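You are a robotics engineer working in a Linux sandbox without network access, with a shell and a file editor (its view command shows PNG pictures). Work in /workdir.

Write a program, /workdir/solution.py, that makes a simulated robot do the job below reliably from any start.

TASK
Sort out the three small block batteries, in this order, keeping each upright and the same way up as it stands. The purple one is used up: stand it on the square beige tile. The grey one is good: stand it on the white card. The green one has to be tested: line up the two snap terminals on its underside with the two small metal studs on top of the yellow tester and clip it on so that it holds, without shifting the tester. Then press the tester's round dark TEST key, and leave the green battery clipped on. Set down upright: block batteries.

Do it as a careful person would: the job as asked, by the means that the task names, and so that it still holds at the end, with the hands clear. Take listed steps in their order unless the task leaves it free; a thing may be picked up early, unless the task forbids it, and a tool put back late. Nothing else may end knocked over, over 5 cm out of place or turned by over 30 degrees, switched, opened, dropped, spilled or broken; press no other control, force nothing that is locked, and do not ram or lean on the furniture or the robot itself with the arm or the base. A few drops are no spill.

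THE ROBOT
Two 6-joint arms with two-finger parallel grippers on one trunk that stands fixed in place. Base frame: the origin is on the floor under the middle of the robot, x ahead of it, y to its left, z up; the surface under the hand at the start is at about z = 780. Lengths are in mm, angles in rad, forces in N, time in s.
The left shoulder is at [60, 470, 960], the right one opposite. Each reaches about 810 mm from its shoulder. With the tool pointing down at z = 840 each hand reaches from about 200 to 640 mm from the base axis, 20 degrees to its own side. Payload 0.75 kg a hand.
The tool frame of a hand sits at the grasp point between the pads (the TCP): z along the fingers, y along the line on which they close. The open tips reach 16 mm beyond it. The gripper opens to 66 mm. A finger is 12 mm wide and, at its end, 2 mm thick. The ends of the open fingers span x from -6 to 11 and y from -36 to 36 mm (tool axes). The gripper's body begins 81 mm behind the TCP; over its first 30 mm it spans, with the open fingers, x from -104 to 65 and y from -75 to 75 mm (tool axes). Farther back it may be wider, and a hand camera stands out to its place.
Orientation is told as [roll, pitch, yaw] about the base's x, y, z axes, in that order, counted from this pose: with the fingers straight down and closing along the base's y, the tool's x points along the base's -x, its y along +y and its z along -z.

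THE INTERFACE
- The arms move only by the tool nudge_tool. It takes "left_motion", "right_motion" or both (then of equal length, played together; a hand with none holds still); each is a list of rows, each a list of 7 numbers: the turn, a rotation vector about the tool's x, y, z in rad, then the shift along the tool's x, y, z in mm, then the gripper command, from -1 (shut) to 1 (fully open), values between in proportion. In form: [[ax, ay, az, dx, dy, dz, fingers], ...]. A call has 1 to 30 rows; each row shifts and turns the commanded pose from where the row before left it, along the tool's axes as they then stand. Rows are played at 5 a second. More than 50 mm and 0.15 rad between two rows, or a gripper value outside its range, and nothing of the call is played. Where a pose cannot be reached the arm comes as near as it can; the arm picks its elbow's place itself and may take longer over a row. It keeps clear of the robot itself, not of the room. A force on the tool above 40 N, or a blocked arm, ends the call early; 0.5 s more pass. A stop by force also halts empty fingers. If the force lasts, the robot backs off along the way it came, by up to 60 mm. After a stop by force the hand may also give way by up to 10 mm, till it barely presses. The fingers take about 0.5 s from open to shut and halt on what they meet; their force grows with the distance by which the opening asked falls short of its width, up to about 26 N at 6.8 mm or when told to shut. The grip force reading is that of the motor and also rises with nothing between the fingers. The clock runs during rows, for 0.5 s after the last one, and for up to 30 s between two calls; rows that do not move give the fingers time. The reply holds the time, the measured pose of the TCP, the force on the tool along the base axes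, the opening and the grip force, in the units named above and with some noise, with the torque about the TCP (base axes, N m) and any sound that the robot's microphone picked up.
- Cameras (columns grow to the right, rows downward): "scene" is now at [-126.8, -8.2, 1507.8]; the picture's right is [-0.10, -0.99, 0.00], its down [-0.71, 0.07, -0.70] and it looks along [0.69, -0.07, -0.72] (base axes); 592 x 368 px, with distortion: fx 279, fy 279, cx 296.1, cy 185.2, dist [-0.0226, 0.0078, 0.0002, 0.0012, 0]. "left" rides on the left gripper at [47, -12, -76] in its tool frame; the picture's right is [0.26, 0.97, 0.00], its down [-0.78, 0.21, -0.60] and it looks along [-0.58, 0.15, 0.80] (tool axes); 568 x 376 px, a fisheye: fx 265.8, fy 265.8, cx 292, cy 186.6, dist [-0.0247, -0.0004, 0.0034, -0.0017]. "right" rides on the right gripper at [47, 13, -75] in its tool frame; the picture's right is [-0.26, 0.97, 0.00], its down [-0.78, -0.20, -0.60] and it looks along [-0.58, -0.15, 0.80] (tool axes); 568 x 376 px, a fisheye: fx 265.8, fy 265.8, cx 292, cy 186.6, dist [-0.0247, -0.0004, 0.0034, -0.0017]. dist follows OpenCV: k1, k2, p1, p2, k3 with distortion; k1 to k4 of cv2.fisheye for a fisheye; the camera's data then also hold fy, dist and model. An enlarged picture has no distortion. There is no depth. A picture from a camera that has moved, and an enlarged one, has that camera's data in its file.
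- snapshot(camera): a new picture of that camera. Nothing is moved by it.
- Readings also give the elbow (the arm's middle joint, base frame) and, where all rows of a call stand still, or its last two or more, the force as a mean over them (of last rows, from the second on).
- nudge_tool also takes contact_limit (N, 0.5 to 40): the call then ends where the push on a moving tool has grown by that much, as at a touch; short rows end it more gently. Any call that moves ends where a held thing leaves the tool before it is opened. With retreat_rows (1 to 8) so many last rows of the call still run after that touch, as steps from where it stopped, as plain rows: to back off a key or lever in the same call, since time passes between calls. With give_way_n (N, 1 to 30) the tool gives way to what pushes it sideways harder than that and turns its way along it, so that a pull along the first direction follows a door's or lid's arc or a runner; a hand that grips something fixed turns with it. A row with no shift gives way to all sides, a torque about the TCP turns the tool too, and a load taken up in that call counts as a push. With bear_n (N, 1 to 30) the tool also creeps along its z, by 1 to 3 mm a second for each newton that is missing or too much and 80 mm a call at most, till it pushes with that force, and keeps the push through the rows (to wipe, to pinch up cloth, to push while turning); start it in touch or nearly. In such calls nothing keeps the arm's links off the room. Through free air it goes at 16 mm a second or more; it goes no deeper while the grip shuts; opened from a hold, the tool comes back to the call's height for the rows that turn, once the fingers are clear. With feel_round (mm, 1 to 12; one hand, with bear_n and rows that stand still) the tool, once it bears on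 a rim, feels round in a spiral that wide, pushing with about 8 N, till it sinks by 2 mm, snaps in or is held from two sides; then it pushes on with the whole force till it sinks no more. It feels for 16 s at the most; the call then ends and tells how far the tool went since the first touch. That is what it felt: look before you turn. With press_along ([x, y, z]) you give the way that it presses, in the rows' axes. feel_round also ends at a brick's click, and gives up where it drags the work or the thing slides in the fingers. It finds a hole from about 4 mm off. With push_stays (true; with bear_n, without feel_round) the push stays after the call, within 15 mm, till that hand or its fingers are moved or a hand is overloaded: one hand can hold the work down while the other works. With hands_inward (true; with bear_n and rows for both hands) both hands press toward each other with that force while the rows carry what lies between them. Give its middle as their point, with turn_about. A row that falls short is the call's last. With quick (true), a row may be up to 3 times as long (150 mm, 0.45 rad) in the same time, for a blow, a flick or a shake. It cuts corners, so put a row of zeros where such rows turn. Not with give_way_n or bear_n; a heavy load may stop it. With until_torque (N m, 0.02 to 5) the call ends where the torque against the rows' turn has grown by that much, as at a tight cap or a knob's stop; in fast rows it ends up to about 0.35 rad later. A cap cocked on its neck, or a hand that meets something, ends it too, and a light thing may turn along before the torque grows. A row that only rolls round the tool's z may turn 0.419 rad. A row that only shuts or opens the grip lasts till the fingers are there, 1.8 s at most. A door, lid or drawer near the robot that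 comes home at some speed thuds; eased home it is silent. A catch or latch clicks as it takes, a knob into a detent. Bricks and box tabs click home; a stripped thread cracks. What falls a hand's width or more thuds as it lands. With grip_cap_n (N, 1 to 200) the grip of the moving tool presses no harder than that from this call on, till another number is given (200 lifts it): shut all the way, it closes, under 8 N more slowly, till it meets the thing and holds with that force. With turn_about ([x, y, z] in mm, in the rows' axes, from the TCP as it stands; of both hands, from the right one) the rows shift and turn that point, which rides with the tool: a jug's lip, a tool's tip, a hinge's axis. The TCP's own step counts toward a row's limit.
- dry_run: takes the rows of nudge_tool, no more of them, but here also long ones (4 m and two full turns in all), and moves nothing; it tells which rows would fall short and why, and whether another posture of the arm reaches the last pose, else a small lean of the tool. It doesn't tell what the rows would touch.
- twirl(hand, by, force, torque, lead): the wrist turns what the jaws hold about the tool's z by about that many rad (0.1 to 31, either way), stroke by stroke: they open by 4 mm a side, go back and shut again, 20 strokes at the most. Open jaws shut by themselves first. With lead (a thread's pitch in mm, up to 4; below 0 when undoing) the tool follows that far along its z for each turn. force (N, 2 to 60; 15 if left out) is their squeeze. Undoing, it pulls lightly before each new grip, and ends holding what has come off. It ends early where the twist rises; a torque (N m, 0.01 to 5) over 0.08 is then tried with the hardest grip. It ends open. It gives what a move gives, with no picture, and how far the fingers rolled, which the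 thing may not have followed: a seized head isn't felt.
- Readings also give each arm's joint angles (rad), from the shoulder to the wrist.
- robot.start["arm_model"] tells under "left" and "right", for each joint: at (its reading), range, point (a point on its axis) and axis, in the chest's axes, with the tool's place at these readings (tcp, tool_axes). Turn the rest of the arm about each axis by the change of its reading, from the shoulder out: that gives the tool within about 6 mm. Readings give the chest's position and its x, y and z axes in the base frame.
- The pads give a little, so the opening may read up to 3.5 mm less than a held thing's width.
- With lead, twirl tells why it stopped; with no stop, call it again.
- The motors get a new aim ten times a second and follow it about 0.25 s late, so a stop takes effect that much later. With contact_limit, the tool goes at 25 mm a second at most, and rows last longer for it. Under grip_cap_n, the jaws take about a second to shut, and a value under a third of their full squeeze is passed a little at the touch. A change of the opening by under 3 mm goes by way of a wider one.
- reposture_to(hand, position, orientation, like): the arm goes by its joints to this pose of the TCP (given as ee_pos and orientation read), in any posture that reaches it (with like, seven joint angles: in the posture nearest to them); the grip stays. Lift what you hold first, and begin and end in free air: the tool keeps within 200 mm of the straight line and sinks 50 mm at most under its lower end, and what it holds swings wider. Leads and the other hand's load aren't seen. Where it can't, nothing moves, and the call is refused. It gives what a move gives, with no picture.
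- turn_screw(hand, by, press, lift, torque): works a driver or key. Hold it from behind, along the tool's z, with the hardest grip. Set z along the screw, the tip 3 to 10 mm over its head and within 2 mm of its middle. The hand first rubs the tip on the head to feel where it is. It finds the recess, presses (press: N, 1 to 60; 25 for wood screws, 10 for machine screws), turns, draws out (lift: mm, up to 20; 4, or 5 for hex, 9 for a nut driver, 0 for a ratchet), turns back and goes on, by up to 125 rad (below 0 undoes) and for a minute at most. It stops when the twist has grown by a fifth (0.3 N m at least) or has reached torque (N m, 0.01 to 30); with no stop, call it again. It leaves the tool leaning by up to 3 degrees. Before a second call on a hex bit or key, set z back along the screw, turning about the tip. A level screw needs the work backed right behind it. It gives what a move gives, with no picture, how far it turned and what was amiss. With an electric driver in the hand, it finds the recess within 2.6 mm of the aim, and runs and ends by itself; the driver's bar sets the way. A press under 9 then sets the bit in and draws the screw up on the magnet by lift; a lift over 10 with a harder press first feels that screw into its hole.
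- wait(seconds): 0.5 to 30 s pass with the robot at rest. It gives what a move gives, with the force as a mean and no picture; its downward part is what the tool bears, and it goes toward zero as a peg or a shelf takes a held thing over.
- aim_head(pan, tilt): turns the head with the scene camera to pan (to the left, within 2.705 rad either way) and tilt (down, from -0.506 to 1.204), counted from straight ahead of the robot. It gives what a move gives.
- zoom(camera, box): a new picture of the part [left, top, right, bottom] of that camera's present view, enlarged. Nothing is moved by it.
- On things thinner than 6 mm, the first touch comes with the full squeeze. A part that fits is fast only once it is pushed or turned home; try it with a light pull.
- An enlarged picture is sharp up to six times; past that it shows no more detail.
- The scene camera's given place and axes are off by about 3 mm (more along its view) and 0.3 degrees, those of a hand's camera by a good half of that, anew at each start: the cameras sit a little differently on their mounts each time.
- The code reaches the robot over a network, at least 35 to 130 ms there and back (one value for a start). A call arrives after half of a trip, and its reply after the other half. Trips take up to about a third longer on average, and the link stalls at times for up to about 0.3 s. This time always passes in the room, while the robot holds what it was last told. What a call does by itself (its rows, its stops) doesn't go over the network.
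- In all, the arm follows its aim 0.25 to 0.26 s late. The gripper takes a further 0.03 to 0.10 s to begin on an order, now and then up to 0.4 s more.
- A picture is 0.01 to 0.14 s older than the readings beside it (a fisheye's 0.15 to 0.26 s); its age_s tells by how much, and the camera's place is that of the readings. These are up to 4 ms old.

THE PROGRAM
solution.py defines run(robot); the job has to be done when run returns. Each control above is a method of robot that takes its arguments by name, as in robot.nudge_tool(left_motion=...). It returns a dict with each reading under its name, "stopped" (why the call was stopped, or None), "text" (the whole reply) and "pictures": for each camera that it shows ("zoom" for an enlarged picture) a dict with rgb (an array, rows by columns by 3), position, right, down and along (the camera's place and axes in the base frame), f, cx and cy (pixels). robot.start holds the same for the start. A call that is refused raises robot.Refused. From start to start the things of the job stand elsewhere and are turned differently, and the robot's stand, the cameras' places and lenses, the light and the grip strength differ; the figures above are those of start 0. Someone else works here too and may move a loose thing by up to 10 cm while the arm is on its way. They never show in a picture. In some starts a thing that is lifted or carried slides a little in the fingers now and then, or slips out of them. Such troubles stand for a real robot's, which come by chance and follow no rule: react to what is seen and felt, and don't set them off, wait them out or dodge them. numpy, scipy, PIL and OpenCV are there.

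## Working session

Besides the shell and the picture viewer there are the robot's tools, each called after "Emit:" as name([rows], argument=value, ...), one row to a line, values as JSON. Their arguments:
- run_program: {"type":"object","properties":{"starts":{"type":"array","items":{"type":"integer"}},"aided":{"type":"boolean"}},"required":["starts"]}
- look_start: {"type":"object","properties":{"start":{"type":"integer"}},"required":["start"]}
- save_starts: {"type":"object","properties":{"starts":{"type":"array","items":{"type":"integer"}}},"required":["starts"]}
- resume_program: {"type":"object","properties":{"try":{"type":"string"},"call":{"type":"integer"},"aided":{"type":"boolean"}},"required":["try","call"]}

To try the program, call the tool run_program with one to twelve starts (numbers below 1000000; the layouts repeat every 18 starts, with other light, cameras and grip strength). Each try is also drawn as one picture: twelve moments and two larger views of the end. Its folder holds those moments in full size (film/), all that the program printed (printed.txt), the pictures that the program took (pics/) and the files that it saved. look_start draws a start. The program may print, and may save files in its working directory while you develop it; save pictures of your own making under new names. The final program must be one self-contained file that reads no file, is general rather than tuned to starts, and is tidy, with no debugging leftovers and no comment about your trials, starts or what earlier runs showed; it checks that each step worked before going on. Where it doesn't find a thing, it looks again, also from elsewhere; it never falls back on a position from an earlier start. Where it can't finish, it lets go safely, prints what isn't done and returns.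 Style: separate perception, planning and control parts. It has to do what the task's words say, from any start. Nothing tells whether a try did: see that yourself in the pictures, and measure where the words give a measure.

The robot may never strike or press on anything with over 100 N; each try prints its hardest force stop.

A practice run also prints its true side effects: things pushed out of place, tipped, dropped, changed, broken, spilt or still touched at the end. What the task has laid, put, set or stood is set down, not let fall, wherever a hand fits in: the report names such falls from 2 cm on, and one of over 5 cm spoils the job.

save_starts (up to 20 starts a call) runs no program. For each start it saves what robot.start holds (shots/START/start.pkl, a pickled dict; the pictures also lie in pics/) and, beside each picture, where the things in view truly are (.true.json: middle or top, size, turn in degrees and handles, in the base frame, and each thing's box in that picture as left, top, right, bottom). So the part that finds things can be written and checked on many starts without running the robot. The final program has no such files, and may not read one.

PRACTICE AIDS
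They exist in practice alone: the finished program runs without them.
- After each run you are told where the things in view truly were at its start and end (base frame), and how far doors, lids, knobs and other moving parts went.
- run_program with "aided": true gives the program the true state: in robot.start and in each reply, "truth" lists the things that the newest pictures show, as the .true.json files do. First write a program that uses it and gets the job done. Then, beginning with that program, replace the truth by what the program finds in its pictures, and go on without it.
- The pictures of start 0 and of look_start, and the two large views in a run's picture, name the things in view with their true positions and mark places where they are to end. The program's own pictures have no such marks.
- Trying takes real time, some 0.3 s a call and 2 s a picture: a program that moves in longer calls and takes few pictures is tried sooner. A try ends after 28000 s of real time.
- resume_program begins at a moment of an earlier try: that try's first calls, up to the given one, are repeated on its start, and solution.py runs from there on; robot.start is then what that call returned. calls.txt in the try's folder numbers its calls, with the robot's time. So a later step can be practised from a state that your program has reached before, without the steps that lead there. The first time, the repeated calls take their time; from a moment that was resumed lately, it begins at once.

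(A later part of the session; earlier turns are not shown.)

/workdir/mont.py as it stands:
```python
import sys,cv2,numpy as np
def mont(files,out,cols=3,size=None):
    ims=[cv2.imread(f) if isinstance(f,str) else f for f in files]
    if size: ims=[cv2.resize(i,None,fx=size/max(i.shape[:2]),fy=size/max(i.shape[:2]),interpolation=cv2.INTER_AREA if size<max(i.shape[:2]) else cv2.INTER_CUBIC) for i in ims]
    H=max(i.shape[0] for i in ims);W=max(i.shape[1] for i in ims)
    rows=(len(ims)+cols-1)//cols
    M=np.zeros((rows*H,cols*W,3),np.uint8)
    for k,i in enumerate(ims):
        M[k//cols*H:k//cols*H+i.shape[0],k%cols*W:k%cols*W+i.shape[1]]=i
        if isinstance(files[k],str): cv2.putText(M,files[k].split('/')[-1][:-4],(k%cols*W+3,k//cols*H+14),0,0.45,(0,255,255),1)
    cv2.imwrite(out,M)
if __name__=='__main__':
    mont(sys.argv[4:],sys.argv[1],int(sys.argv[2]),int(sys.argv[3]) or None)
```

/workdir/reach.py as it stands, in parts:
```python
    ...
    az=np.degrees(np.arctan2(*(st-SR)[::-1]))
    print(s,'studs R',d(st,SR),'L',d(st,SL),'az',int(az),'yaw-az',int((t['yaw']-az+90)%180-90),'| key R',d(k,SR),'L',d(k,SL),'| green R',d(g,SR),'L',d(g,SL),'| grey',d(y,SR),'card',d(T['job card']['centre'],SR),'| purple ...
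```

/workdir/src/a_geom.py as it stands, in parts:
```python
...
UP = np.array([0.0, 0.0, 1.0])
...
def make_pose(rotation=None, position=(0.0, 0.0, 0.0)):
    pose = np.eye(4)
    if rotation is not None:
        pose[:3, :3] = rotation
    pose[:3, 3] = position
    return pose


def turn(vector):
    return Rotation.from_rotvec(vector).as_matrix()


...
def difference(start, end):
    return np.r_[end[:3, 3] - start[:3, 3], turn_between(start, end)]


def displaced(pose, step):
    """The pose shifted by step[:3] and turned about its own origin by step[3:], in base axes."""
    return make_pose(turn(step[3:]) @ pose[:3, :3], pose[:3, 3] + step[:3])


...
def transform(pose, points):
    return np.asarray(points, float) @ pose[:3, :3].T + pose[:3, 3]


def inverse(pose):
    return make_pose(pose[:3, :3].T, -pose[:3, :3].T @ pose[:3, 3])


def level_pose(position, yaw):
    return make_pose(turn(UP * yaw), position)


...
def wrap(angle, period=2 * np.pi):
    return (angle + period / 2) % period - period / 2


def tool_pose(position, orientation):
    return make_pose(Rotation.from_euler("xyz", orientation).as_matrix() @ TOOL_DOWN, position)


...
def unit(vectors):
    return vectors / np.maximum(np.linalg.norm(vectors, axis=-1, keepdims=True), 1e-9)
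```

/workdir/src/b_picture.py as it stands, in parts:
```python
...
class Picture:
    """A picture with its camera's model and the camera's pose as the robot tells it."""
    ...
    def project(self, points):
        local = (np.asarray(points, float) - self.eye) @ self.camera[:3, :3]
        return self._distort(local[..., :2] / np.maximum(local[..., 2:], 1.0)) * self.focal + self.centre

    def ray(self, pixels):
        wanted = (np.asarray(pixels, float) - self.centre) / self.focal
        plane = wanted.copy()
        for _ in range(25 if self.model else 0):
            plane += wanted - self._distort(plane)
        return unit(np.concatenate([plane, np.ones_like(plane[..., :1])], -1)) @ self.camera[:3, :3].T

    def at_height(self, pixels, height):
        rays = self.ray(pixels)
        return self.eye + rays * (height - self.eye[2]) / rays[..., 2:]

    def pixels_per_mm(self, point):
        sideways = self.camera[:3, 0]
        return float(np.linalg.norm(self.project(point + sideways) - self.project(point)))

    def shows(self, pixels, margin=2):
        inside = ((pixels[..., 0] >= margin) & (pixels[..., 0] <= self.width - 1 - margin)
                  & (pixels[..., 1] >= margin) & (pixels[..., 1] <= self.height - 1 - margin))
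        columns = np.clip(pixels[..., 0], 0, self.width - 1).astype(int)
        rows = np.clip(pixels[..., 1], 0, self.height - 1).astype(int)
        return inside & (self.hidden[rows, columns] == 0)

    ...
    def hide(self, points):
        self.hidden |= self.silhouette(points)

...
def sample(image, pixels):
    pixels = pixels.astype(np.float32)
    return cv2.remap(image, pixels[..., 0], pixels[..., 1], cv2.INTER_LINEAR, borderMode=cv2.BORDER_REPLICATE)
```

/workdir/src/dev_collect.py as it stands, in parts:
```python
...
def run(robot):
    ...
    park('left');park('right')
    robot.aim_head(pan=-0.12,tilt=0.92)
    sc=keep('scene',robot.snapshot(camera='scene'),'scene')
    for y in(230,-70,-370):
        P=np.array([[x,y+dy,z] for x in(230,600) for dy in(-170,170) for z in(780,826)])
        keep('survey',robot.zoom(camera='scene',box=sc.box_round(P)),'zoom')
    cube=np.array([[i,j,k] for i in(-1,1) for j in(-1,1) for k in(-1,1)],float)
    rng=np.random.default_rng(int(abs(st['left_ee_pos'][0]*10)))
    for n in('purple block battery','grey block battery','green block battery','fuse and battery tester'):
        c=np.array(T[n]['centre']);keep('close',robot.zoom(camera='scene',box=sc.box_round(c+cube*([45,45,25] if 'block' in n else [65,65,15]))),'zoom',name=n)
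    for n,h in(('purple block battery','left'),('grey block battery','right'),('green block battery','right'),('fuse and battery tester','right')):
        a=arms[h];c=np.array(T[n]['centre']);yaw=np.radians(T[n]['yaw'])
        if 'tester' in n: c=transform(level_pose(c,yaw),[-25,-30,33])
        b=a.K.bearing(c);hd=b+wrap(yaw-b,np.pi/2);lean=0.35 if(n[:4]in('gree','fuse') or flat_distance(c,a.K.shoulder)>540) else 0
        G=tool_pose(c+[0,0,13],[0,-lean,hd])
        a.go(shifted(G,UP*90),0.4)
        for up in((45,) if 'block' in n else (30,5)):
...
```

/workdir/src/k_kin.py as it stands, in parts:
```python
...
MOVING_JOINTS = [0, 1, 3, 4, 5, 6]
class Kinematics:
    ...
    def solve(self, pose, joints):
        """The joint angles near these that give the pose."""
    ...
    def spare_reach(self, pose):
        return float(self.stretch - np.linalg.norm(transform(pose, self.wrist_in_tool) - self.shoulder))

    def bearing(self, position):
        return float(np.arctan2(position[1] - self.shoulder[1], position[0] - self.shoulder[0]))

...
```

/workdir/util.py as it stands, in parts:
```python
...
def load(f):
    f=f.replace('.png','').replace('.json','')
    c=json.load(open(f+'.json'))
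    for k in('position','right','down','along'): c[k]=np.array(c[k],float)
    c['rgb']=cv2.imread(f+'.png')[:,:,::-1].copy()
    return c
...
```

```bash
cd /workdir; cat > lib.py <<'E'
import glob,pickle,json,os,sys
_src=''.join(open(f).read() for f in sorted(glob.glob('/workdir/src/[a-z]_*.py')))
exec(compile(_src,'core','exec'))
from mont import mont
np.set_printoptions(precision=2,suppress=True,linewidth=200)
def loadrun(d):
    D=pickle.load(open(d+'/data.pkl','rb'))
    for p in D['pics']:
        if 'pic' in p and p['pic']['rgb'].ndim==1: p['pic']['rgb']=cv2.imdecode(p['pic']['rgb'],1)
    return D
def bgr(p): return np.ascontiguousarray(p.rgb[:,:,::-1].astype(np.uint8))
E
cat > an2.py <<'E'
from lib import *
for d in sys.argv[1:]:
    D=loadrun(d);K=Kinematics(D['model']['right'],make_pose(None,[0,0,960]))
    L=[l for l in D['log'] if l['h']=='right'];rows=[];pq=None
    for l in L:
        q=np.array(l['right_joint angles'])[MOVING_JOINTS];T=tool_pose(l['right_ee_pos'],l['right_orientation'])
        q2=K.solve(T,q);qc=K.solve(l['cmd'],q)
        if l['tag']=='rnd': q0=pq;qa=q2
        if l['tag']=='wait' and last=='rnd': rows.append((qc-q2,q2-q0,q2-qa,T[:3,3]-l['cmd'][:3,3]))
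        pq=q2;last=l['tag']
    lag,dq,cr,e=[np.array(x)*1e3 for x in zip(*rows)]
    print(d,'q',q2,'spare',K.spare_reach(T))
    for j in range(6):
        a=lag[dq[:,j]>6,j];b=lag[dq[:,j]<-6,j]
        print('  j',j,'up %.1f sd %.1f  down %.1f sd %.1f  half %.1f  creep %.1f'%(a.mean(),a.std(),b.mean(),b.std(),(a.mean()-b.mean())/2,np.abs(cr[:,j]).mean()))
    print('  err range',e.min(0)/1e3,e.max(0)/1e3)
ims=[]
for d in sys.argv[1:3]:
    D=loadrun(d);ims+=[p['pic']['rgb'][:,:,::-1] for p in D['pics'] if p['tag'] in('survey','handzoom')]
mont(ims,'pics/m.png',4,440)
E
python3 an2.py runs/006_start{7,4,1,14}
```

```text
runs/006_start7 q [ 0.84  0.54  1.31  0.07  0.98 -0.2 ] spare 91.85352054882378
  j 0 up 2.2 sd 0.9  down -3.0 sd 1.7  half 2.6  creep 0.9
  j 1 up 5.4 sd 1.3  down -30.7 sd 2.1  half 18.1  creep 1.3
  j 2 up 7.8 sd 2.0  down -2.2 sd 3.0  half 5.0  creep 3.7
  j 3 up 5.2 sd 3.6  down 2.4 sd 2.8  half 1.4  creep 2.5
  j 4 up -2.5 sd 2.5  down -6.1 sd 3.3  half 1.8  creep 4.3
  j 5 up 2.1 sd 2.4  down -1.7 sd 4.4  half 1.9  creep 2.1
  err range [ -3.17  -4.25 -19.17] [1.62 1.67 2.81]
runs/006_start4 q [ 0.87  0.58  1.25  0.02  1.   -0.09] spare 82.40950116013528
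  j 0 up 0.2 sd 1.0  down -5.5 sd 1.4  half 2.9  creep 0.7
  j 1 up 9.3 sd 3.1  down -30.8 sd 0.1  half 20.0  creep 1.2
  j 2 up 8.0 sd 4.3  down -5.2 sd 4.6  half 6.6  creep 3.3
  j 3 up 14.6 sd 4.7  down 13.0 sd 3.1  half 0.8  creep 1.9
  j 4 up -1.0 sd 4.3  down -7.7 sd 3.8  half 3.3  creep 3.5
  j 5 up -5.8 sd 4.5  down -13.5 sd 4.8  half 3.8  creep 2.3
  err range [ -3.49  -4.66 -21.33] [1.58 0.88 3.4 ]
runs/006_start1 q [ 0.89  0.79  0.87  0.14  1.19 -0.42] spare 34.51151724021838
  j 0 up 0.5 sd 1.6  down -5.7 sd 0.9  half 3.1  creep 0.7
  j 1 up 4.8 sd 2.0  down -35.2 sd 2.2  half 20.0  creep 1.7
  j 2 up 7.7 sd 4.3  down -1.9 sd 8.5  half 4.8  creep 4.6
  j 3 up 4.0 sd 2.0  down 0.2 sd 2.3  half 1.9  creep 2.2
  j 4 up -3.5 sd 6.5  down -8.3 sd 3.6  half 2.4  creep 4.1
  j 5 up 0.9 sd 2.0  down -4.1 sd 1.5  half 2.5  creep 2.0
  err range [ -4.92  -4.09 -20.92] [0.57 2.11 3.32]
runs/006_start14 q [ 0.91  0.62  1.19 -0.14  1.05  0.39] spare 72.74347892240667
  j 0 up 0.3 sd 1.7  down -4.4 sd 0.7  half 2.3  creep 0.8
  j 1 up 3.4 sd 1.9  down -35.7 sd 1.0  half 19.5  creep 1.1
  j 2 up 11.9 sd 3.4  down -0.4 sd 4.0  half 6.1  creep 2.4
  j 3 up 7.6 sd 3.1  down 1.5 sd 3.1  half 3.1  creep 2.8
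  j 4 up -5.8 sd 3.1  down -14.3 sd 2.4  half 4.2  creep 1.9
  j 5 up 4.0 sd 4.6  down -6.9 sd 3.5  half 5.4  creep 3.2
  err range [ -3.13  -4.7  -18.84] [1.46 0.9  2.88]
```

View /workdir/pics/m.png

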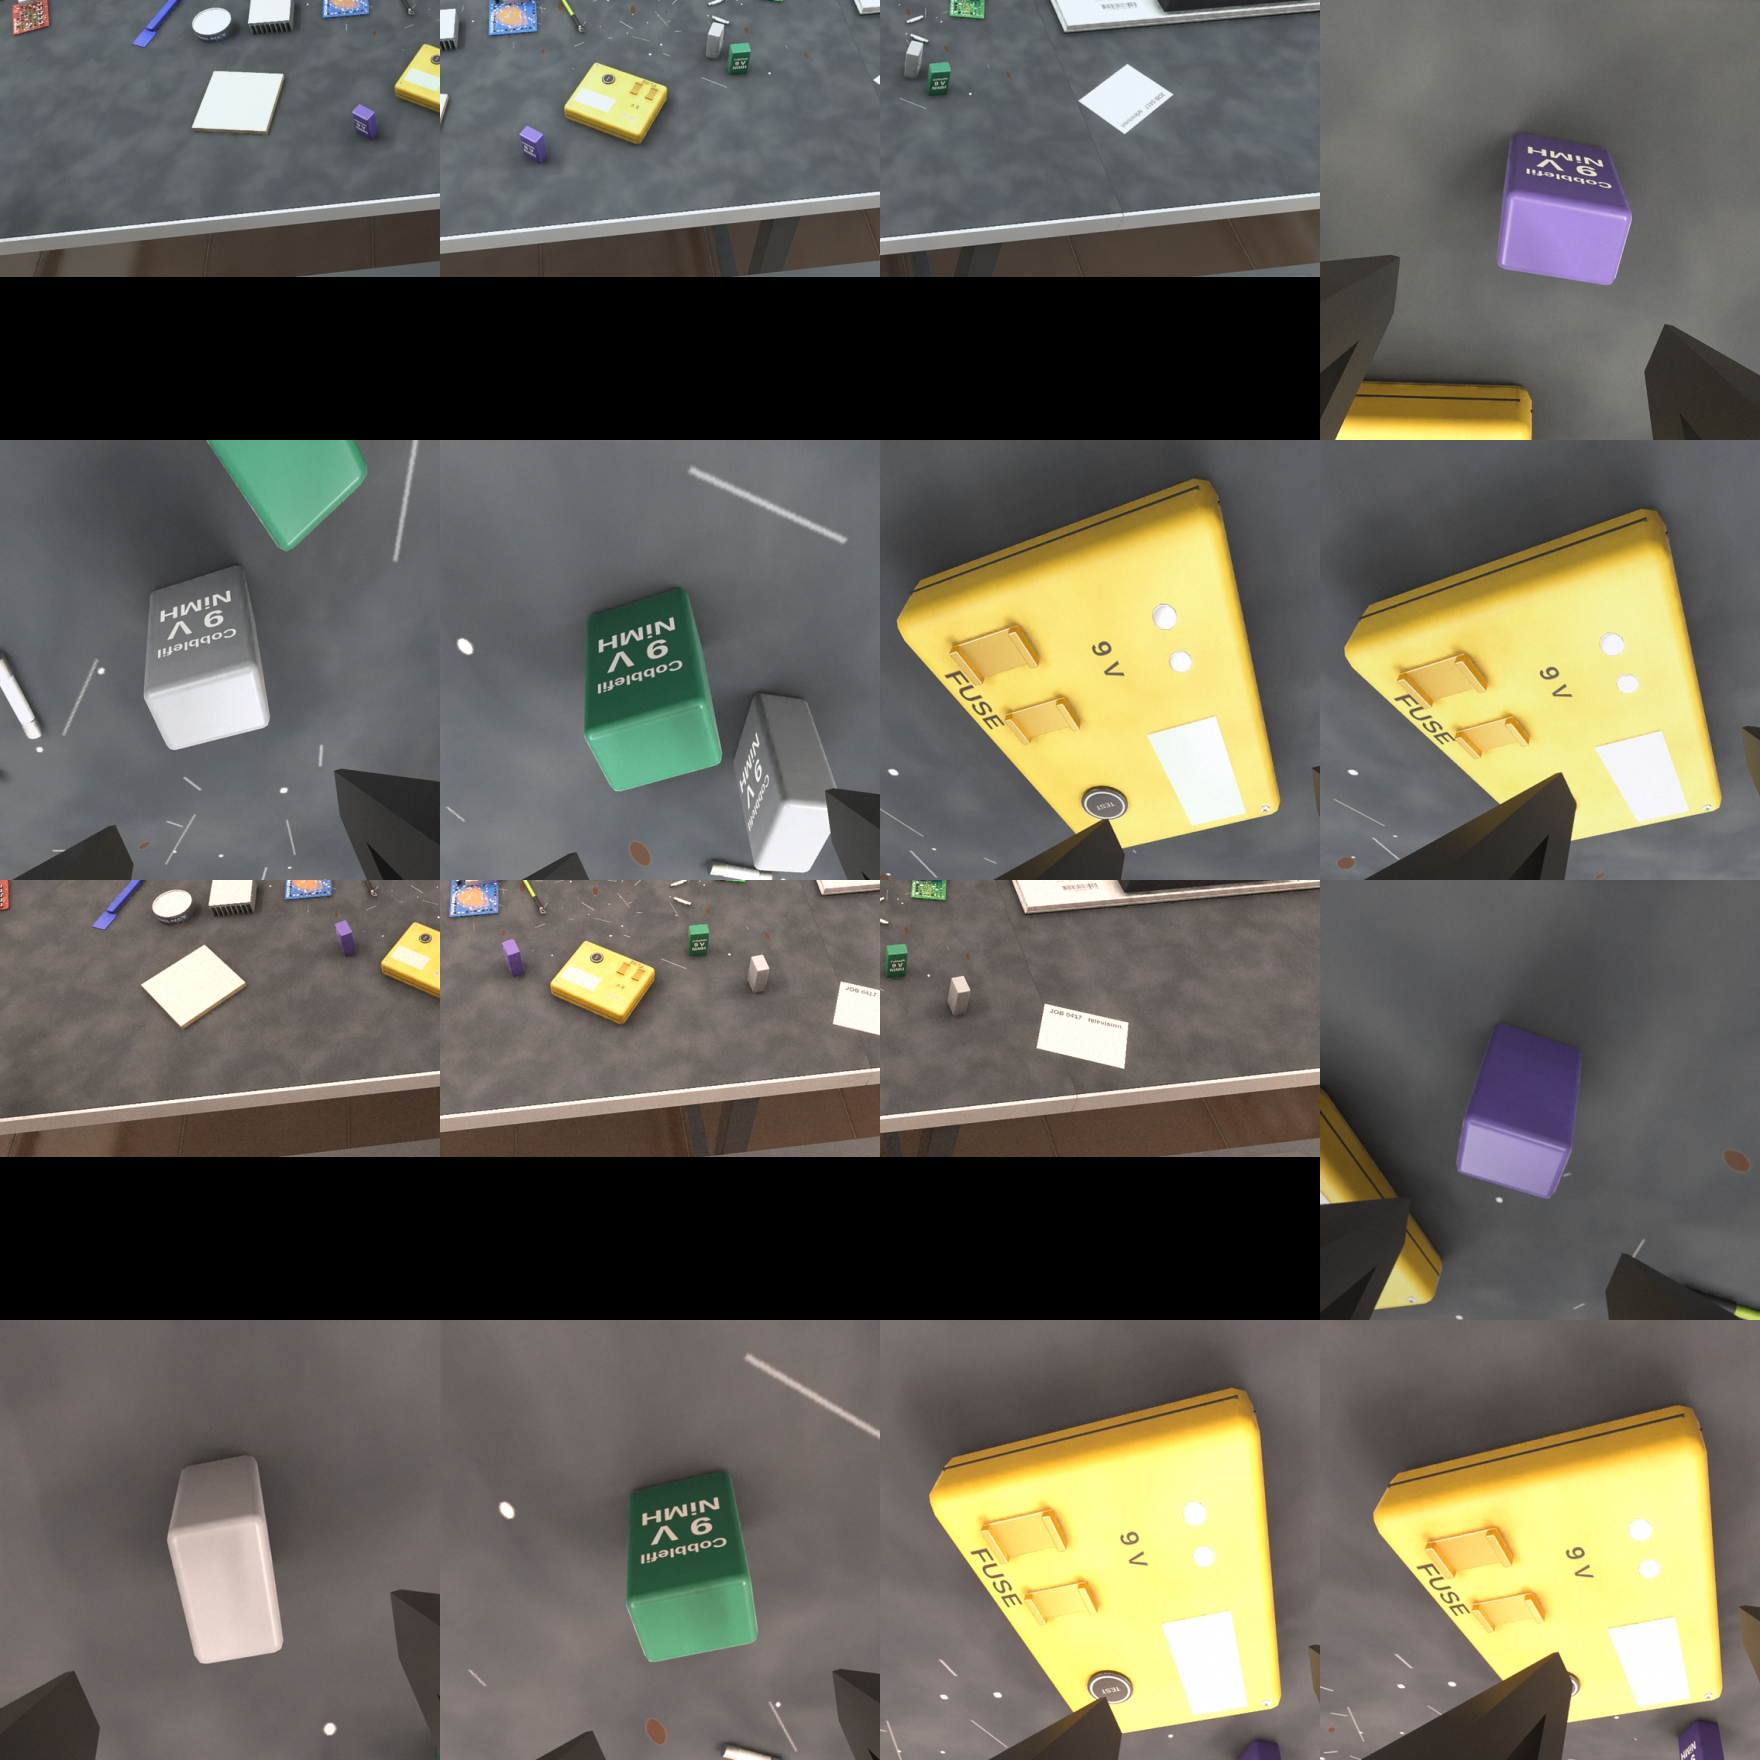

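```bash
cd /workdir; cat > src/c_shapes.py <<'E'

# ======================================================================================
# Perception: what the things look like
# ======================================================================================

TABLE = 780.0
BATTERY_SIZE = np.array([17.0, 26.0, 46.0])
TESTER_SIZE = np.array([90.0, 110.0, 26.0])
TESTER_TOP = TESTER_SIZE[2] / 2
SOCKET = np.array([-25.0, -30.0, TESTER_TOP])
STUD_PITCH = 12.7
KEY = np.array([22.0, 22.0, TESTER_TOP + 2.0])
CUBE = np.array([[i, j, k] for i in (-1, 1) for j in (-1, 1) for k in (-1, 1)], float)

BRIGHTNESS = (1 / 3, 1 / 3, 1 / 3)
GREENNESS = (-1.0, 1.0, 0.0)
PURPLENESS = (0.0, -1.0, 1.0)
YELLOWNESS = (1.0, 0.0, -1.0)


@dataclass
class Edge:
    """Points on an edge, in the thing's own axes, and the step that the picture shows across it."""
    points: np.ndarray
    tangents: np.ndarray
    outward: np.ndarray
    tint: tuple
    sign: int               # 1: more of the tint inside; -1: more outside; 0: either
    doubt: float            # how far the picture's edge may lie from the modelled one, in mm


def straight_edge(start, end, outward, tint, sign, doubt):
    count = int(np.clip(np.linalg.norm(end - start) / 1.2, 8, 30))
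    points = start + np.linspace(0.06, 0.94, count)[:, None] * (end - start)
    return Edge(points, np.tile(unit(end - start), (count, 1)), np.tile(outward, (count, 1)), tint, sign, doubt)


def round_edge(centre, radius, tint, sign, doubt):
    angles = np.arange(20) * np.pi / 10
    outward = np.stack([np.cos(angles), np.sin(angles), 0 * angles], 1)
    return Edge(centre + radius * outward, np.cross(UP, outward), outward, tint, sign, doubt)


@dataclass
class Block:
    """A box with rounded edges; its origin is its middle."""
    name: str
    size: np.ndarray
    rounding: float
    tint: tuple
    sign: int
    doubt: float
    period: float = np.pi
    markings: list = field(default_factory=list)
    shows_top: bool = False

    def corners(self, pose, margin=0.0):
        return transform(pose, CUBE * (self.size / 2 + margin))

    def standing(self, position, yaw, floor=TABLE):
        return level_pose([position[0], position[1], floor + self.size[2] / 2], yaw)

    def edges(self, pose, eye):
        """The outline as seen from the eye, the rim of the upper face and the markings."""
        eye, up = transform(inverse(pose), eye), pose[2, :3]
        core, axes, found = self.size / 2 - self.rounding, np.eye(3), []
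        for along in np.flatnonzero(core > 3.0):
            i, j = (along + 1) % 3, (along + 2) % 3
            for first, second in ((a * axes[i], b * axes[j]) for a in (-1, 1) for b in (-1, 1)):
                middle = first * core[i] + second * core[j]
                ends = middle - axes[along] * core[along], middle + axes[along] * core[along]
                a, b = (eye - middle) @ first, (eye - middle) @ second
                spread = np.arccos(self.rounding / np.hypot(a, b))
                for angle in wrap(np.arctan2(b, a) + np.array([-spread, spread])):
                    if 0 <= angle <= np.pi / 2:
                        normal = np.cos(angle) * first + np.sin(angle) * second
                        found.append(straight_edge(*(end + self.rounding * normal for end in ends), normal,
                                                   self.tint, self.sign, self.doubt))
                if self.shows_top and min(a, b) > 0.15 * np.hypot(a, b) and max(first @ up, second @ up) > 0.8:
                    outward = unit(second - first) * np.sign((first - second) @ up)
                    found.append(straight_edge(*(end + self.rounding * unit(first + second) for end in ends),
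                                               outward, BRIGHTNESS, 1, 0.5))
        return found + self.markings


def tester_markings():
    """The display's rim, the studs, the screws and the key."""
    corners = np.array([-18.0, 22.0, TESTER_TOP]) + np.array([[-12, -25, 0], [12, -25, 0], [12, 25, 0], [-12, 25, 0]])
    marks = [straight_edge(a, b, np.cross(unit(b - a), UP), YELLOWNESS, -1, 0.08)
             for a, b in zip(corners, np.roll(corners, -1, 0))]
    for side in (-1, 1):
        marks.append(round_edge(SOCKET + [0, side * STUD_PITCH / 2, 0], 3.2, YELLOWNESS, -1, 0.04))
        marks.append(round_edge(np.array([side * 38.0, 47.0, TESTER_TOP]), 2.1, YELLOWNESS, -1, 0.2))
    marks.append(round_edge(KEY - UP, 9.0, YELLOWNESS, -1, 0.3))
    return marks


PURPLE = Block("purple battery", BATTERY_SIZE, 1.8, PURPLENESS, 1, 0.1, shows_top=True)
GREY = Block("grey battery", BATTERY_SIZE, 1.8, BRIGHTNESS, 0, 0.15, shows_top=True)
GREEN = Block("green battery", BATTERY_SIZE, 1.8, GREENNESS, 1, 0.1, shows_top=True)
TILE = Block("tile", np.array([100.0, 100.0, 8.0]), 0.5, BRIGHTNESS, 1, 0.5, period=np.pi / 2)
CARD = Block("card", np.array([105.0, 74.0, 0.6]), 0.1, BRIGHTNESS, 1, 0.3)
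TESTER = Block("tester", TESTER_SIZE, 5.0, YELLOWNESS, 1, 0.3, period=2 * np.pi, markings=tester_markings())
BATTERIES = (PURPLE, GREY, GREEN)
THINGS = (*BATTERIES, TILE, CARD, TESTER)

E
cat > src/d_fit.py <<'E'

# ======================================================================================
# Perception: fitting a shape's edges to a picture
# ======================================================================================

FAINTEST_STEP = 6.0


@dataclass
class Fit:
    pose: np.ndarray
    support: float          # the share of the edges in view that the picture bears out
    weakest: float          # the same share for the least borne out edge
    in_view: float          # the share of the edges that is in view
    covariance: np.ndarray


class Trace:
    """A shape's edges at a pose, laid into a picture."""

    def __init__(self, picture, shape, pose):
        edges = shape.edges(pose, picture.eye)
        self.edge = np.concatenate([np.full(len(e.points), k) for k, e in enumerate(edges)])
        self.local = np.vstack([e.points for e in edges])
        self.tints = np.array([e.tint for e in edges], np.float32)[self.edge]
        self.signs = np.array([e.sign for e in edges])[self.edge]
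        self.doubts = np.array([e.doubt * np.sqrt(len(e.points)) for e in edges])[self.edge]
        self.pixels = picture.project(transform(pose, self.local))
        ahead, aside = (picture.project(transform(pose, self.local + 0.1 * np.vstack(ways))) - self.pixels
                        for ways in ([e.tangents for e in edges], [e.outward for e in edges]))
        self.tangents = unit(ahead)
        self.normals = self.tangents[:, ::-1] * [1, -1]
        self.normals *= np.where((self.normals * aside).sum(1) < 0, -1, 1)[:, None]
        self.scales = np.linalg.norm(picture.project(transform(pose, self.local) + picture.camera[:3, 0])
                                     - self.pixels, axis=1)

    def signed(self, falls):
        """How well falls of the tint, going outward, match each point's sign."""
        signs = self.signs.reshape((-1,) + (1,) * (falls.ndim - 1))
        return np.where(signs == 0, np.abs(falls), falls * signs)


def nearest_steps(picture, trace, reach):
    """For each point, how far outward the picture's edge lies (px), and how high its step is."""
    span = int(np.clip(np.ceil(reach * np.median(trace.scales)), 2, 45))
    places = np.arange(-span - 5, span + 6)
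    lines = trace.pixels[:, None] + places[:, None] * trace.normals[:, None]
    colours = sum(sample(picture.rgb, lines + k * trace.tangents[:, None]) for k in (-1.5, 0, 1.5)) / 3
    profiles = np.einsum("nsc,nc->ns", colours, trace.tints)
    kernel = np.arange(-4, 5) * np.exp(-0.5 * (np.arange(-4, 5) / 1.3) ** 2)
    falls = -cv2.filter2D(profiles, -1, (kernel / kernel[5:].sum())[None])[:, 4:-4]
    steps, places = trace.signed(falls), places[4:-4]
    inner = steps[:, 1:-1]
    peaks = (inner >= steps[:, :-2]) & (inner >= steps[:, 2:]) & picture.shows(lines[:, 5:-5])
    merit = np.where(peaks, np.sqrt(np.maximum(inner, 0)) * np.exp(-0.7 * (places[1:-1] / span) ** 2), 0)
    best, rows = merit.argmax(1) + 1, np.arange(len(steps))
    before, top, after = (steps[rows, best + k] for k in (-1, 0, 1))
    fine = np.clip(0.5 * (before - after) / np.minimum(before - 2 * top + after, -1e-6), -0.5, 0.5)
    return places[best] + fine, np.where(merit.max(1) > 0, top, 0.0)


def fit_shape(picture, shape, pose, freedom, reaches, expected=None):
    """Moves the pose till the shape's edges lie on the picture's.

    The columns of freedom are the ways it may move (shift and turn in base axes), each as long as
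    the pose is uncertain that way round the expected one. reaches: how far each round looks, in mm.
    """
    expected = pose if expected is None else expected
    amounts = np.linalg.lstsq(freedom, difference(expected, pose), rcond=None)[0]
    normal = np.eye(len(amounts))
    for reach in reaches:
        trace = Trace(picture, shape, displaced(expected, freedom @ amounts))
        offsets, steps = nearest_steps(picture, trace, reach)
        targets = trace.pixels + offsets[:, None] * trace.normals
        usable = picture.shows(trace.pixels) & (steps > FAINTEST_STEP)

        def misses(values):
            pixels = picture.project(transform(displaced(expected, freedom @ values), trace.local))
            return ((pixels - targets) * trace.normals).sum(1)

        for tolerance in (0.6, 0.35, 0.2):
            miss = misses(amounts)
            slopes = np.stack([(misses(amounts + 1e-4 * way) - miss) / 1e-4 for way in np.eye(len(amounts))], 1)
            weights = usable * np.tanh(steps / 20) / ((trace.doubts * trace.scales) ** 2 + 0.5)
            weights = weights / (1 + (miss / np.maximum(tolerance * reach * trace.scales, 0.7)) ** 2) ** 2
            normal = slopes.T @ (slopes * weights[:, None]) + np.eye(len(amounts))
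            amounts = amounts - np.linalg.solve(normal, slopes.T @ (weights * miss) + amounts)
    pose = displaced(expected, freedom @ amounts)
    return Fit(pose, *edge_support(picture, shape, pose), freedom @ np.linalg.inv(normal) @ freedom.T)


def edge_support(picture, shape, pose):
    trace = Trace(picture, shape, pose)
    offsets, steps = nearest_steps(picture, trace, 1.0)
    seen = picture.shows(trace.pixels)
    good = seen & (steps > FAINTEST_STEP) & (np.abs(offsets) < np.maximum(0.7 * trace.scales, 1.3))
    seen_count, good_count = np.bincount(trace.edge, seen), np.bincount(trace.edge, good)
    shares = good_count[seen_count >= 4] / seen_count[seen_count >= 4]
    return (float(good.sum() / max(seen.sum(), 1)), float(shares.min()) if len(shares) else 0.0, float(seen.mean()))


class EdgeMap:
    """A picture's smoothed slopes, for trying a shape at many places at once."""

    def __init__(self, picture, scale, blur):
        self.picture = picture
        self.shrink = min(1.0, 1.6 / (scale * blur))
        small = cv2.resize(picture.rgb, None, fx=self.shrink, fy=self.shrink, interpolation=cv2.INTER_AREA)
        sigma = max(blur * scale * self.shrink, 0.8)
        smooth = cv2.GaussianBlur(small, (0, 0), sigma)
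        self.slopes = [slope * np.float32(2.5 * sigma) for slope in np.gradient(smooth, axis=(1, 0))]
        self.step = sigma / self.shrink

    def best_shift(self, shape, pose, reach):
        """The best score of the shape within reach (px) of its place, and that shift."""
        trace = Trace(self.picture, shape, pose)
        line = np.arange(-np.ceil(reach / self.step), np.ceil(reach / self.step) + 1) * self.step
        shifts = np.stack(np.meshgrid(line, line), -1).reshape(-1, 2)
        pixels = trace.pixels[:, None] + shifts
        across, down = (np.einsum("nsc,nc->ns", sample(slope, (pixels + 0.5) * self.shrink - 0.5), trace.tints)
                        for slope in self.slopes)
        falls = -(across * trace.normals[:, :1] + down * trace.normals[:, 1:])
        askew = np.abs(across * trace.tangents[:, :1] + down * trace.tangents[:, 1:])
        merit = np.maximum(trace.signed(falls) - askew, 0)
        scores = np.where(self.picture.shows(pixels), merit / (merit + 20), 0.1).mean(0)
        return float(scores.max()), shifts[scores.argmax()]


def free_on_table(shift=20.0, yaw=0.5):
    return np.eye(6)[:, [0, 1, 5]] * [shift, shift, yaw]


def free_in_space(shift, angle):
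    return np.diag([shift] * 3 + [angle] * 3)


def search_on_table(picture, edge_map, shape, poses, reach):
    """Fits the best of these poses, each let slide by reach (mm) at its own height."""
    reach_px = reach * picture.pixels_per_mm(poses[0][:3, 3])
    (_, shift), pose = max(((edge_map.best_shift(shape, pose, reach_px), pose) for pose in poses),
                           key=lambda tried: tried[0][0])
    place = picture.at_height(picture.project(pose[:3, 3]) + shift, pose[2, 3])
    far = 0.05 * shape.size.max()
    return fit_shape(picture, shape, make_pose(pose[:3, :3], place), free_on_table(), (far, 0.6 * far, 1.2, 0.8))


def search_in_space(picture, shape, expected, reach, freedom):
    """Fits a shape that is about as expected, when the camera's own place is in doubt by reach (mm)."""
    centre = expected[:3, 3]
    scale, distance = picture.pixels_per_mm(centre), np.linalg.norm(centre - picture.eye)
    blur = 0.025 * shape.size.max()
    edge_map = EdgeMap(picture, scale, blur)
    sight = unit(centre - picture.eye)
    tried = [(edge_map.best_shift(shape, pose, reach * scale), pose)
             for pose in (displaced(expected, np.r_[sight * depth * distance, sight * spin])
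                          for depth in (-0.07, 0, 0.07) for spin in (-0.08, 0, 0.08))]
    fits = []
    for (_, shift), pose in sorted(tried, key=lambda t: -t[0][0])[:3]:
        place = picture.eye + picture.ray(picture.project(pose[:3, 3]) + shift) * np.linalg.norm(pose[:3, 3] - picture.eye)
        fits.append(fit_shape(picture, shape, make_pose(pose[:3, :3], place), freedom,
                              (2.5 * blur, 2 * blur, 1.3 * blur, 1.0, 0.6, 0.5), expected))
    return max(fits, key=lambda fit: fit.support)

E
cat > src/e_hand.py <<'E'

# ======================================================================================
# The gripper's shape
# ======================================================================================

FULL_GAP = 66.0
TIP = 16.0
FINGER_SECTIONS = ((TIP, 6.0, 2.0), (-30.0, 21.0, 20.0), (-45.0, 27.0, 23.0), (-62.0, 24.0, 23.0))


def finger_hull(gap, side, margin=0.0):
    """Corners, in tool axes, of one finger; the sections give its z, half width and thickness."""
    return np.array([[x * (half + margin), side * (gap / 2 + y), z + margin]
                     for z, half, thickness in FINGER_SECTIONS for x in (-1, 1) for y in (-margin, thickness + margin)])


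def hide_fingers(picture, tool, gap, margin=1.5):
    for side in (-1, 1):
        picture.hide(transform(tool, finger_hull(gap, side, margin)))

E
cat >> lib.py <<'E'
SH={'purple block battery':PURPLE,'grey block battery':GREY,'green block battery':GREEN,'fuse and battery tester':TESTER,'ceramic tile':TILE,'job card':CARD}
def truth(D,n): t=D['truth'][n];return SH[n].standing(t['centre'],np.radians(t['yaw']))
def draw(p,shape,pose,im=None,txt=None,col=(0,0,255)):
    if im is None:
        im=bgr(p);cs,_=cv2.findContours(p.hidden,cv2.RETR_LIST,cv2.CHAIN_APPROX_SIMPLE);cv2.drawContours(im,cs,-1,(255,0,0),1)
    for u in Trace(p,shape,pose).pixels: cv2.circle(im,tuple(int(v) for v in np.clip(u*16,-1e6,1e6)),14,col,-1,cv2.LINE_AA,4)
    if txt: cv2.putText(im,txt,(4,im.shape[0]-8),0,.6,(0,255,255),2)
    return im
E
cat > an3.py <<'E'
from lib import *
import time
ims=[]
for d in sys.argv[1:]:
    D=loadrun(d);W={}
    for p in D['pics']:
        if p['tag']=='close':
            P=Picture(p['pic']);sh=SH[p['name']];T=truth(D,p['name']);sc=P.pixels_per_mm(T[:3,3])
            f=search_on_table(P,EdgeMap(P,sc,.025*sh.size.max()),sh,[T],15);W[p['name']]=f.pose
            e=difference(T,f.pose);print(d[-3:],'scene',sh.name[:6],e[:2],'%.1f'%np.degrees(e[5]),'%.2f %.2f'%(f.support,f.weakest))
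        if p['tag']=='handzoom':
            P=Picture(p['pic']);sh=SH[p['name']];hide_fingers(P,p['read'],p['gap']);t0=time.time()
            f=search_in_space(P,sh,W[p['name']],22,free_in_space(12,.08))
            true=W[p['name']]@inverse(f.pose)@p['read'];e=difference(p['read'],true)
            b=Kinematics(D['model'][p['h']],make_pose(None,[0,0,960])).bearing(true[:3,3]);Rb=turn(UP*b)
            print(d[-3:],' hand',sh.name[:6],'dp',e[:3]@Rb,'dr',np.degrees(e[3:]@Rb),'sup %.2f %.2f %.2f'%(f.support,f.weakest,f.in_view),'sd',np.sqrt(np.diag(f.covariance))*([1]*3+[57]*3),'%.1fs'%(time.time()-t0))
            ims.append(draw(P,sh,f.pose))
mont(ims[:10],'pics/m.png',5,360)
E
python3 an3.py runs/006_start{7,4,1,14}
```

```text
rt7 scene purple [-1.47 -2.65] -0.5 1.00 1.00
rt7 scene grey b [-1.12 -3.4 ] -0.3 0.97 0.89
rt7 scene green  [-1.14 -3.28] -1.3 0.99 0.82
rt7 scene tester [-1.15 -2.8 ] 0.0 1.00 0.92
rt7  hand purple dp [ 4.93 -5.58  1.61] dr [ 2.59 -2.03 -5.63] sup 1.00 1.00 1.00 sd [0.24 0.09 0.81 0.22 0.42 0.61] 0.2s
rt7  hand grey b dp [-1.71  4.05 -1.29] dr [-0.75 -1.81 -0.32] sup 1.00 1.00 1.00 sd [0.35 0.4  0.89 0.46 0.6  0.94] 0.2s
rt7  hand green  dp [ 0.45  5.36 -0.42] dr [ 0.01 -1.86 -0.79] sup 1.00 1.00 1.00 sd [0.43 0.16 0.7  0.36 0.5  0.66] 0.2s
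rt7  hand tester dp [ 1.54  7.67 -1.39] dr [-0.26 -1.98 -0.17] sup 0.96 0.15 0.90 sd [0.34 0.31 0.53 0.36 0.5  0.09] 0.1s
rt7  hand tester dp [ 1.48  7.8  -0.64] dr [-0.12 -1.83 -0.17] sup 0.99 0.85 0.83 sd [0.3  0.28 0.42 0.34 0.45 0.09] 0.1s
rt4 scene purple [1.44 2.79] 0.3 1.00 1.00
rt4 scene grey b [2.58 1.9 ] -0.3 0.99 0.94
rt4 scene green  [2.48 2.42] -0.4 1.00 1.00
rt4 scene tester [1.84 2.44] 0.3 0.98 0.70
rt4  hand purple dp [-2.02  9.49  5.03] dr [-2.69 -0.3   0.51] sup 1.00 1.00 1.00 sd [0.16 0.28 0.48 0.39 0.32 0.71] 0.1s
rt4  hand grey b dp [2.59 3.21 0.43] dr [ 0.38 -0.69  4.44] sup 1.00 1.00 1.00 sd [0.7  0.19 1.92 0.4  1.   0.81] 0.1s
rt4  hand green  dp [2.45 3.48 0.71] dr [-0.71  0.46  3.92] sup 1.00 1.00 1.00 sd [0.28 0.11 0.45 0.3  0.37 0.68] 0.2s
rt4  hand tester dp [3.39 2.4  0.74] dr [-0.63 -0.58  4.22] sup 1.00 0.92 0.90 sd [0.25 0.23 0.42 0.38 0.43 0.09] 0.1s
rt4  hand tester dp [3.39 2.54 1.15] dr [-0.49 -0.56  4.2 ] sup 1.00 0.92 0.83 sd [0.23 0.21 0.34 0.36 0.4  0.09] 0.1s
rt1 scene purple [-1.04  3.04] -0.5 0.90 0.28
rt1 scene grey b [-2.3   1.61] -0.1 1.00 1.00
rt1 scene green  [-2.15  1.71] -0.1 1.00 1.00
rt1 scene tester [-1.57  1.86] 0.3 1.00 1.00
rt1  hand purple dp [-1.26  6.75  0.85] dr [ 3.43  2.07 -3.34] sup 1.00 1.00 1.00 sd [0.16 0.15 0.55 0.28 0.29 0.62] 0.1s
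rt1  hand grey b dp [-2.63 -2.08  1.27] dr [-1.01  1.93  2.13] sup 1.00 1.00 1.00 sd [0.2  0.27 0.81 0.42 0.39 0.89] 0.1s
rt1  hand green  dp [-5.27 -1.34  0.03] dr [-0.06  0.46  3.14] sup 0.91 0.00 1.00 sd [0.18 0.87 1.21 1.2  0.36 0.57] 0.1s
rt1  hand tester dp [-2.86 -0.76 -2.76] dr [-1.52  1.09  2.68] sup 1.00 1.00 0.58 sd [0.2  0.3  0.65 0.47 0.73 0.12] 0.1s
rt1  hand tester dp [-2.74 -0.9  -2.27] dr [-1.19  1.03  2.8 ] sup 0.99 0.97 0.58 sd [0.16 0.28 0.44 0.5  0.64 0.11] 0.1s
t14 scene purple [ 0.49 -3.16] -0.4 1.00 1.00
t14 scene grey b [ 0.32 -3.57] 0.2 0.96 0.87
t14 scene green  [ 0.39 -3.4 ] -1.2 1.00 1.00
t14 scene tester [ 0.69 -3.4 ] 0.2 0.99 0.85
t14  hand purple dp [0.91 1.35 3.31] dr [-2.44  0.13  0.02] sup 1.00 1.00 1.00 sd [0.19 0.22 0.7  0.4  0.33 0.55] 0.1s
t14  hand grey b dp [-1.88  0.81  3.01] dr [ 3.76 -1.03 -0.72] sup 1.00 1.00 1.00 sd [0.73 0.39 1.89 0.51 0.96 0.83] 0.1s
t14  hand green  dp [-5.62 -1.09  0.73] dr [ 3.23 -0.28 -1.86] sup 1.00 1.00 1.00 sd [0.33 0.12 0.49 0.32 0.39 0.71] 0.1s
t14  hand tester dp [-3.77 -1.86  1.14] dr [ 3.45 -0.74 -0.56] sup 0.99 0.77 0.87 sd [0.47 0.2  0.55 0.53 0.45 0.09] 0.1s
t14  hand tester dp [-3.72 -2.3   0.91] dr [ 3.31 -0.82 -0.77] sup 0.85 0.00 0.82 sd [0.51 0.21 0.49 0.51 0.43 0.09] 0.1s
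```

View /workdir/pics/m.png

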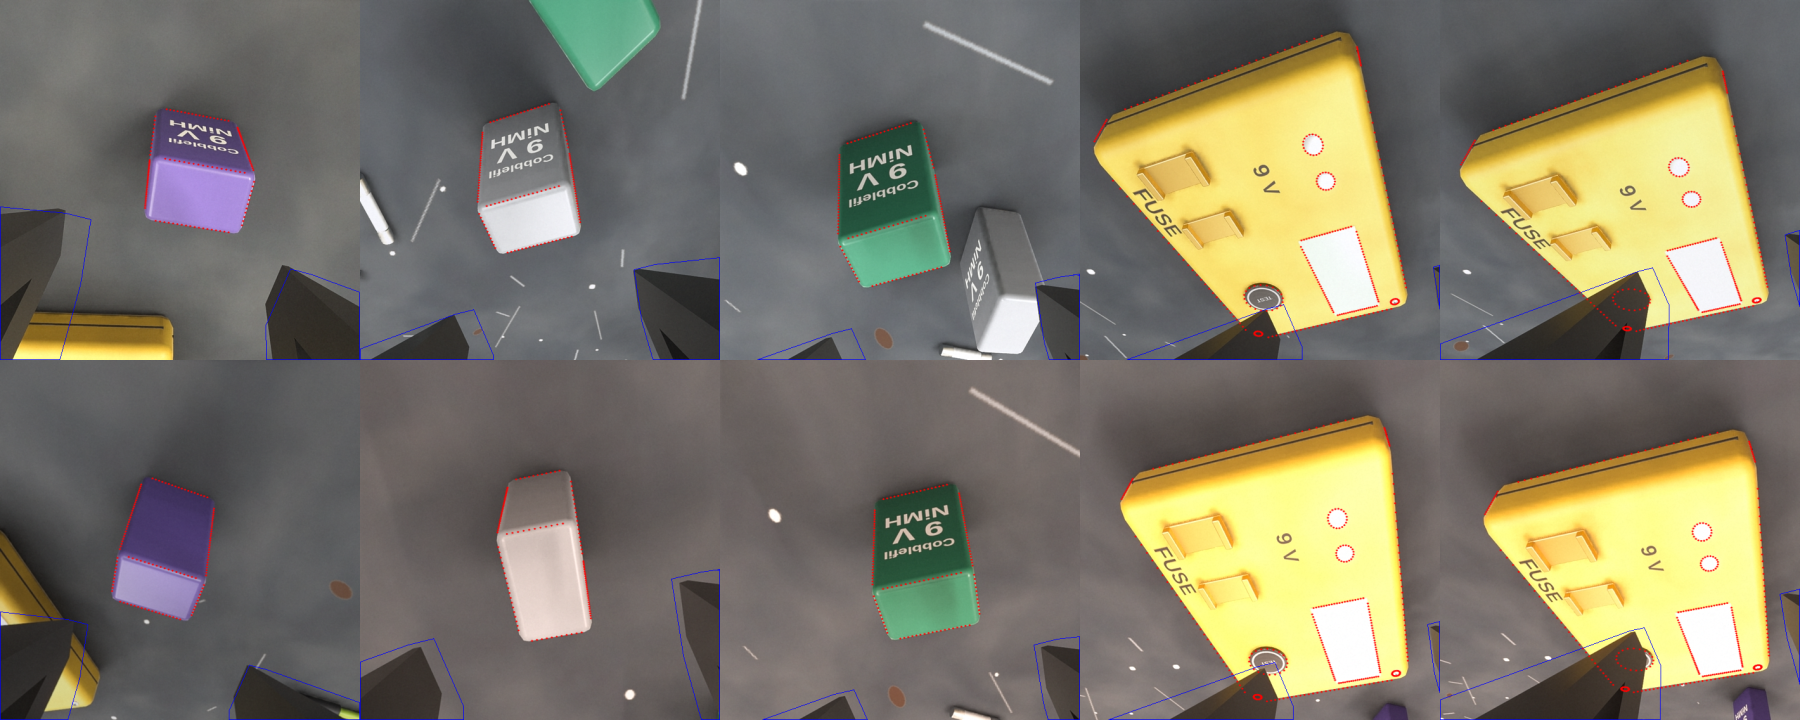

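```bash
cd /workdir; cat > cal.py <<'E'
from lib import *
from scipy.optimize import least_squares
views={'b':[],'t':[]}
for d in sys.argv[1:]:
    D=loadrun(d)
    for p in D['pics']:
        if p['tag']=='handzoom' and 'grey' not in p['name']:
            P=Picture(p['pic']);sh=SH[p['name']];hide_fingers(P,p['read'],p['gap'],3)
            f=search_in_space(P,sh,truth(D,p['name']),22,free_in_space(12,.08))
            views['t' if sh is TESTER else 'b'].append((P,sh,f.pose))
def mk_b(x,sh): return Block('b',np.array([x[0],26,x[1]]),x[2],sh.tint,1,.1,shows_top=False)
def mk_t(x,sh):
    top=x[2]/2;c=np.array([x[4],x[5],top])+np.array([[-1,-1,0],[1,-1,0],[1,1,0],[-1,1,0]])*[x[6],x[7],0]
    m=[straight_edge(a,b,np.cross(unit(b-a),UP),YELLOWNESS,-1,.08) for a,b in zip(c,np.roll(c,-1,0))]
    for e,n in zip(m,(20,30,20,30)):
        k=np.linspace(0,len(e.points)-1,n);e.points=e.points[0]+(e.points[-1]-e.points[0])*np.linspace(0,1,n)[:,None];e.tangents=np.tile(e.tangents[0],(n,1));e.outward=np.tile(e.outward[0],(n,1))
    for s in(-1,1):
        m.append(round_edge(np.array([x[8],x[9]+s*x[10]/2,top+x[11]]),x[12],YELLOWNESS,-1,.04))
        m.append(round_edge(np.array([s*x[13],x[14],top]),x[15],YELLOWNESS,-1,.2))
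    m.append(round_edge(np.array([x[16],x[17],top+x[18]]),x[19],YELLOWNESS,-1,.3))
    return Block('t',np.array([x[0],110,x[2]]),x[3],YELLOWNESS,1,.3,markings=m)
for key,mk,x in(('b',mk_b,[17,46,1.8]),('t',mk_t,[90,110,26,5,-18,22,12,25,-25,-30,12.7,0,3.2,38,47,2.1,22,22,1,9])):
    x=np.array(x,float);V=views[key];poses=[v[2] for v in V]
    for it in range(4):
        A=np.zeros((len(x),)*2);b=np.zeros(len(x));rs=[]
        for k,(P,sh,_) in enumerate(V):
            poses[k]=fit_shape(P,mk(x,sh),poses[k],free_in_space(50,.5),(1,.6,.6)).pose
            tr=Trace(P,mk(x,sh),poses[k]);o,s=nearest_steps(P,tr,.8);ok=P.shows(tr.pixels)&(s>12)
            r=o/tr.scales;w=ok/(1+(r/.15)**2);cols=[]
            for j in range(len(x)):
                t2=Trace(P,mk(x+1e-4*np.eye(len(x))[j],sh),poses[k])
                cols.append(((t2.pixels-tr.pixels)*tr.normals).sum(1)/1e-4/tr.scales if t2.pixels.shape==tr.pixels.shape else 0*r)
            Jp=np.stack([((P.project(transform(displaced(poses[k],1e-5*e),tr.local))-tr.pixels)*tr.normals).sum(1)/1e-5/tr.scales for e in np.eye(6)],1)
            J=np.stack(cols,1)*np.sqrt(w)[:,None];Jp*=np.sqrt(w)[:,None];Q=np.linalg.qr(Jp)[0];J-=Q@(Q.T@J)
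            A+=J.T@J;b+=J.T@(r*np.sqrt(w));rs.append(np.median(np.abs(r[ok])))
        x+=np.linalg.solve(A+1e-3*np.eye(len(x)),b)
    print(key,x,'res',np.array(rs))
E
python3 cal.py runs/006_start{7,4,1,14}
```

```text
b [16.9  45.5   1.41] res [0.02 0.01 0.02 0.01 0.01 0.02 0.02 0.02]
t [ 89.86 110.    26.09   5.42 -17.98  22.06  12.06  25.07 -25.   -29.99  12.8   -0.41   3.24  38.08  47.34   1.91  22.23  22.07   0.41   8.93] res [0.03 0.04 0.03 0.02 0.02 0.02 0.02 0.02]
```

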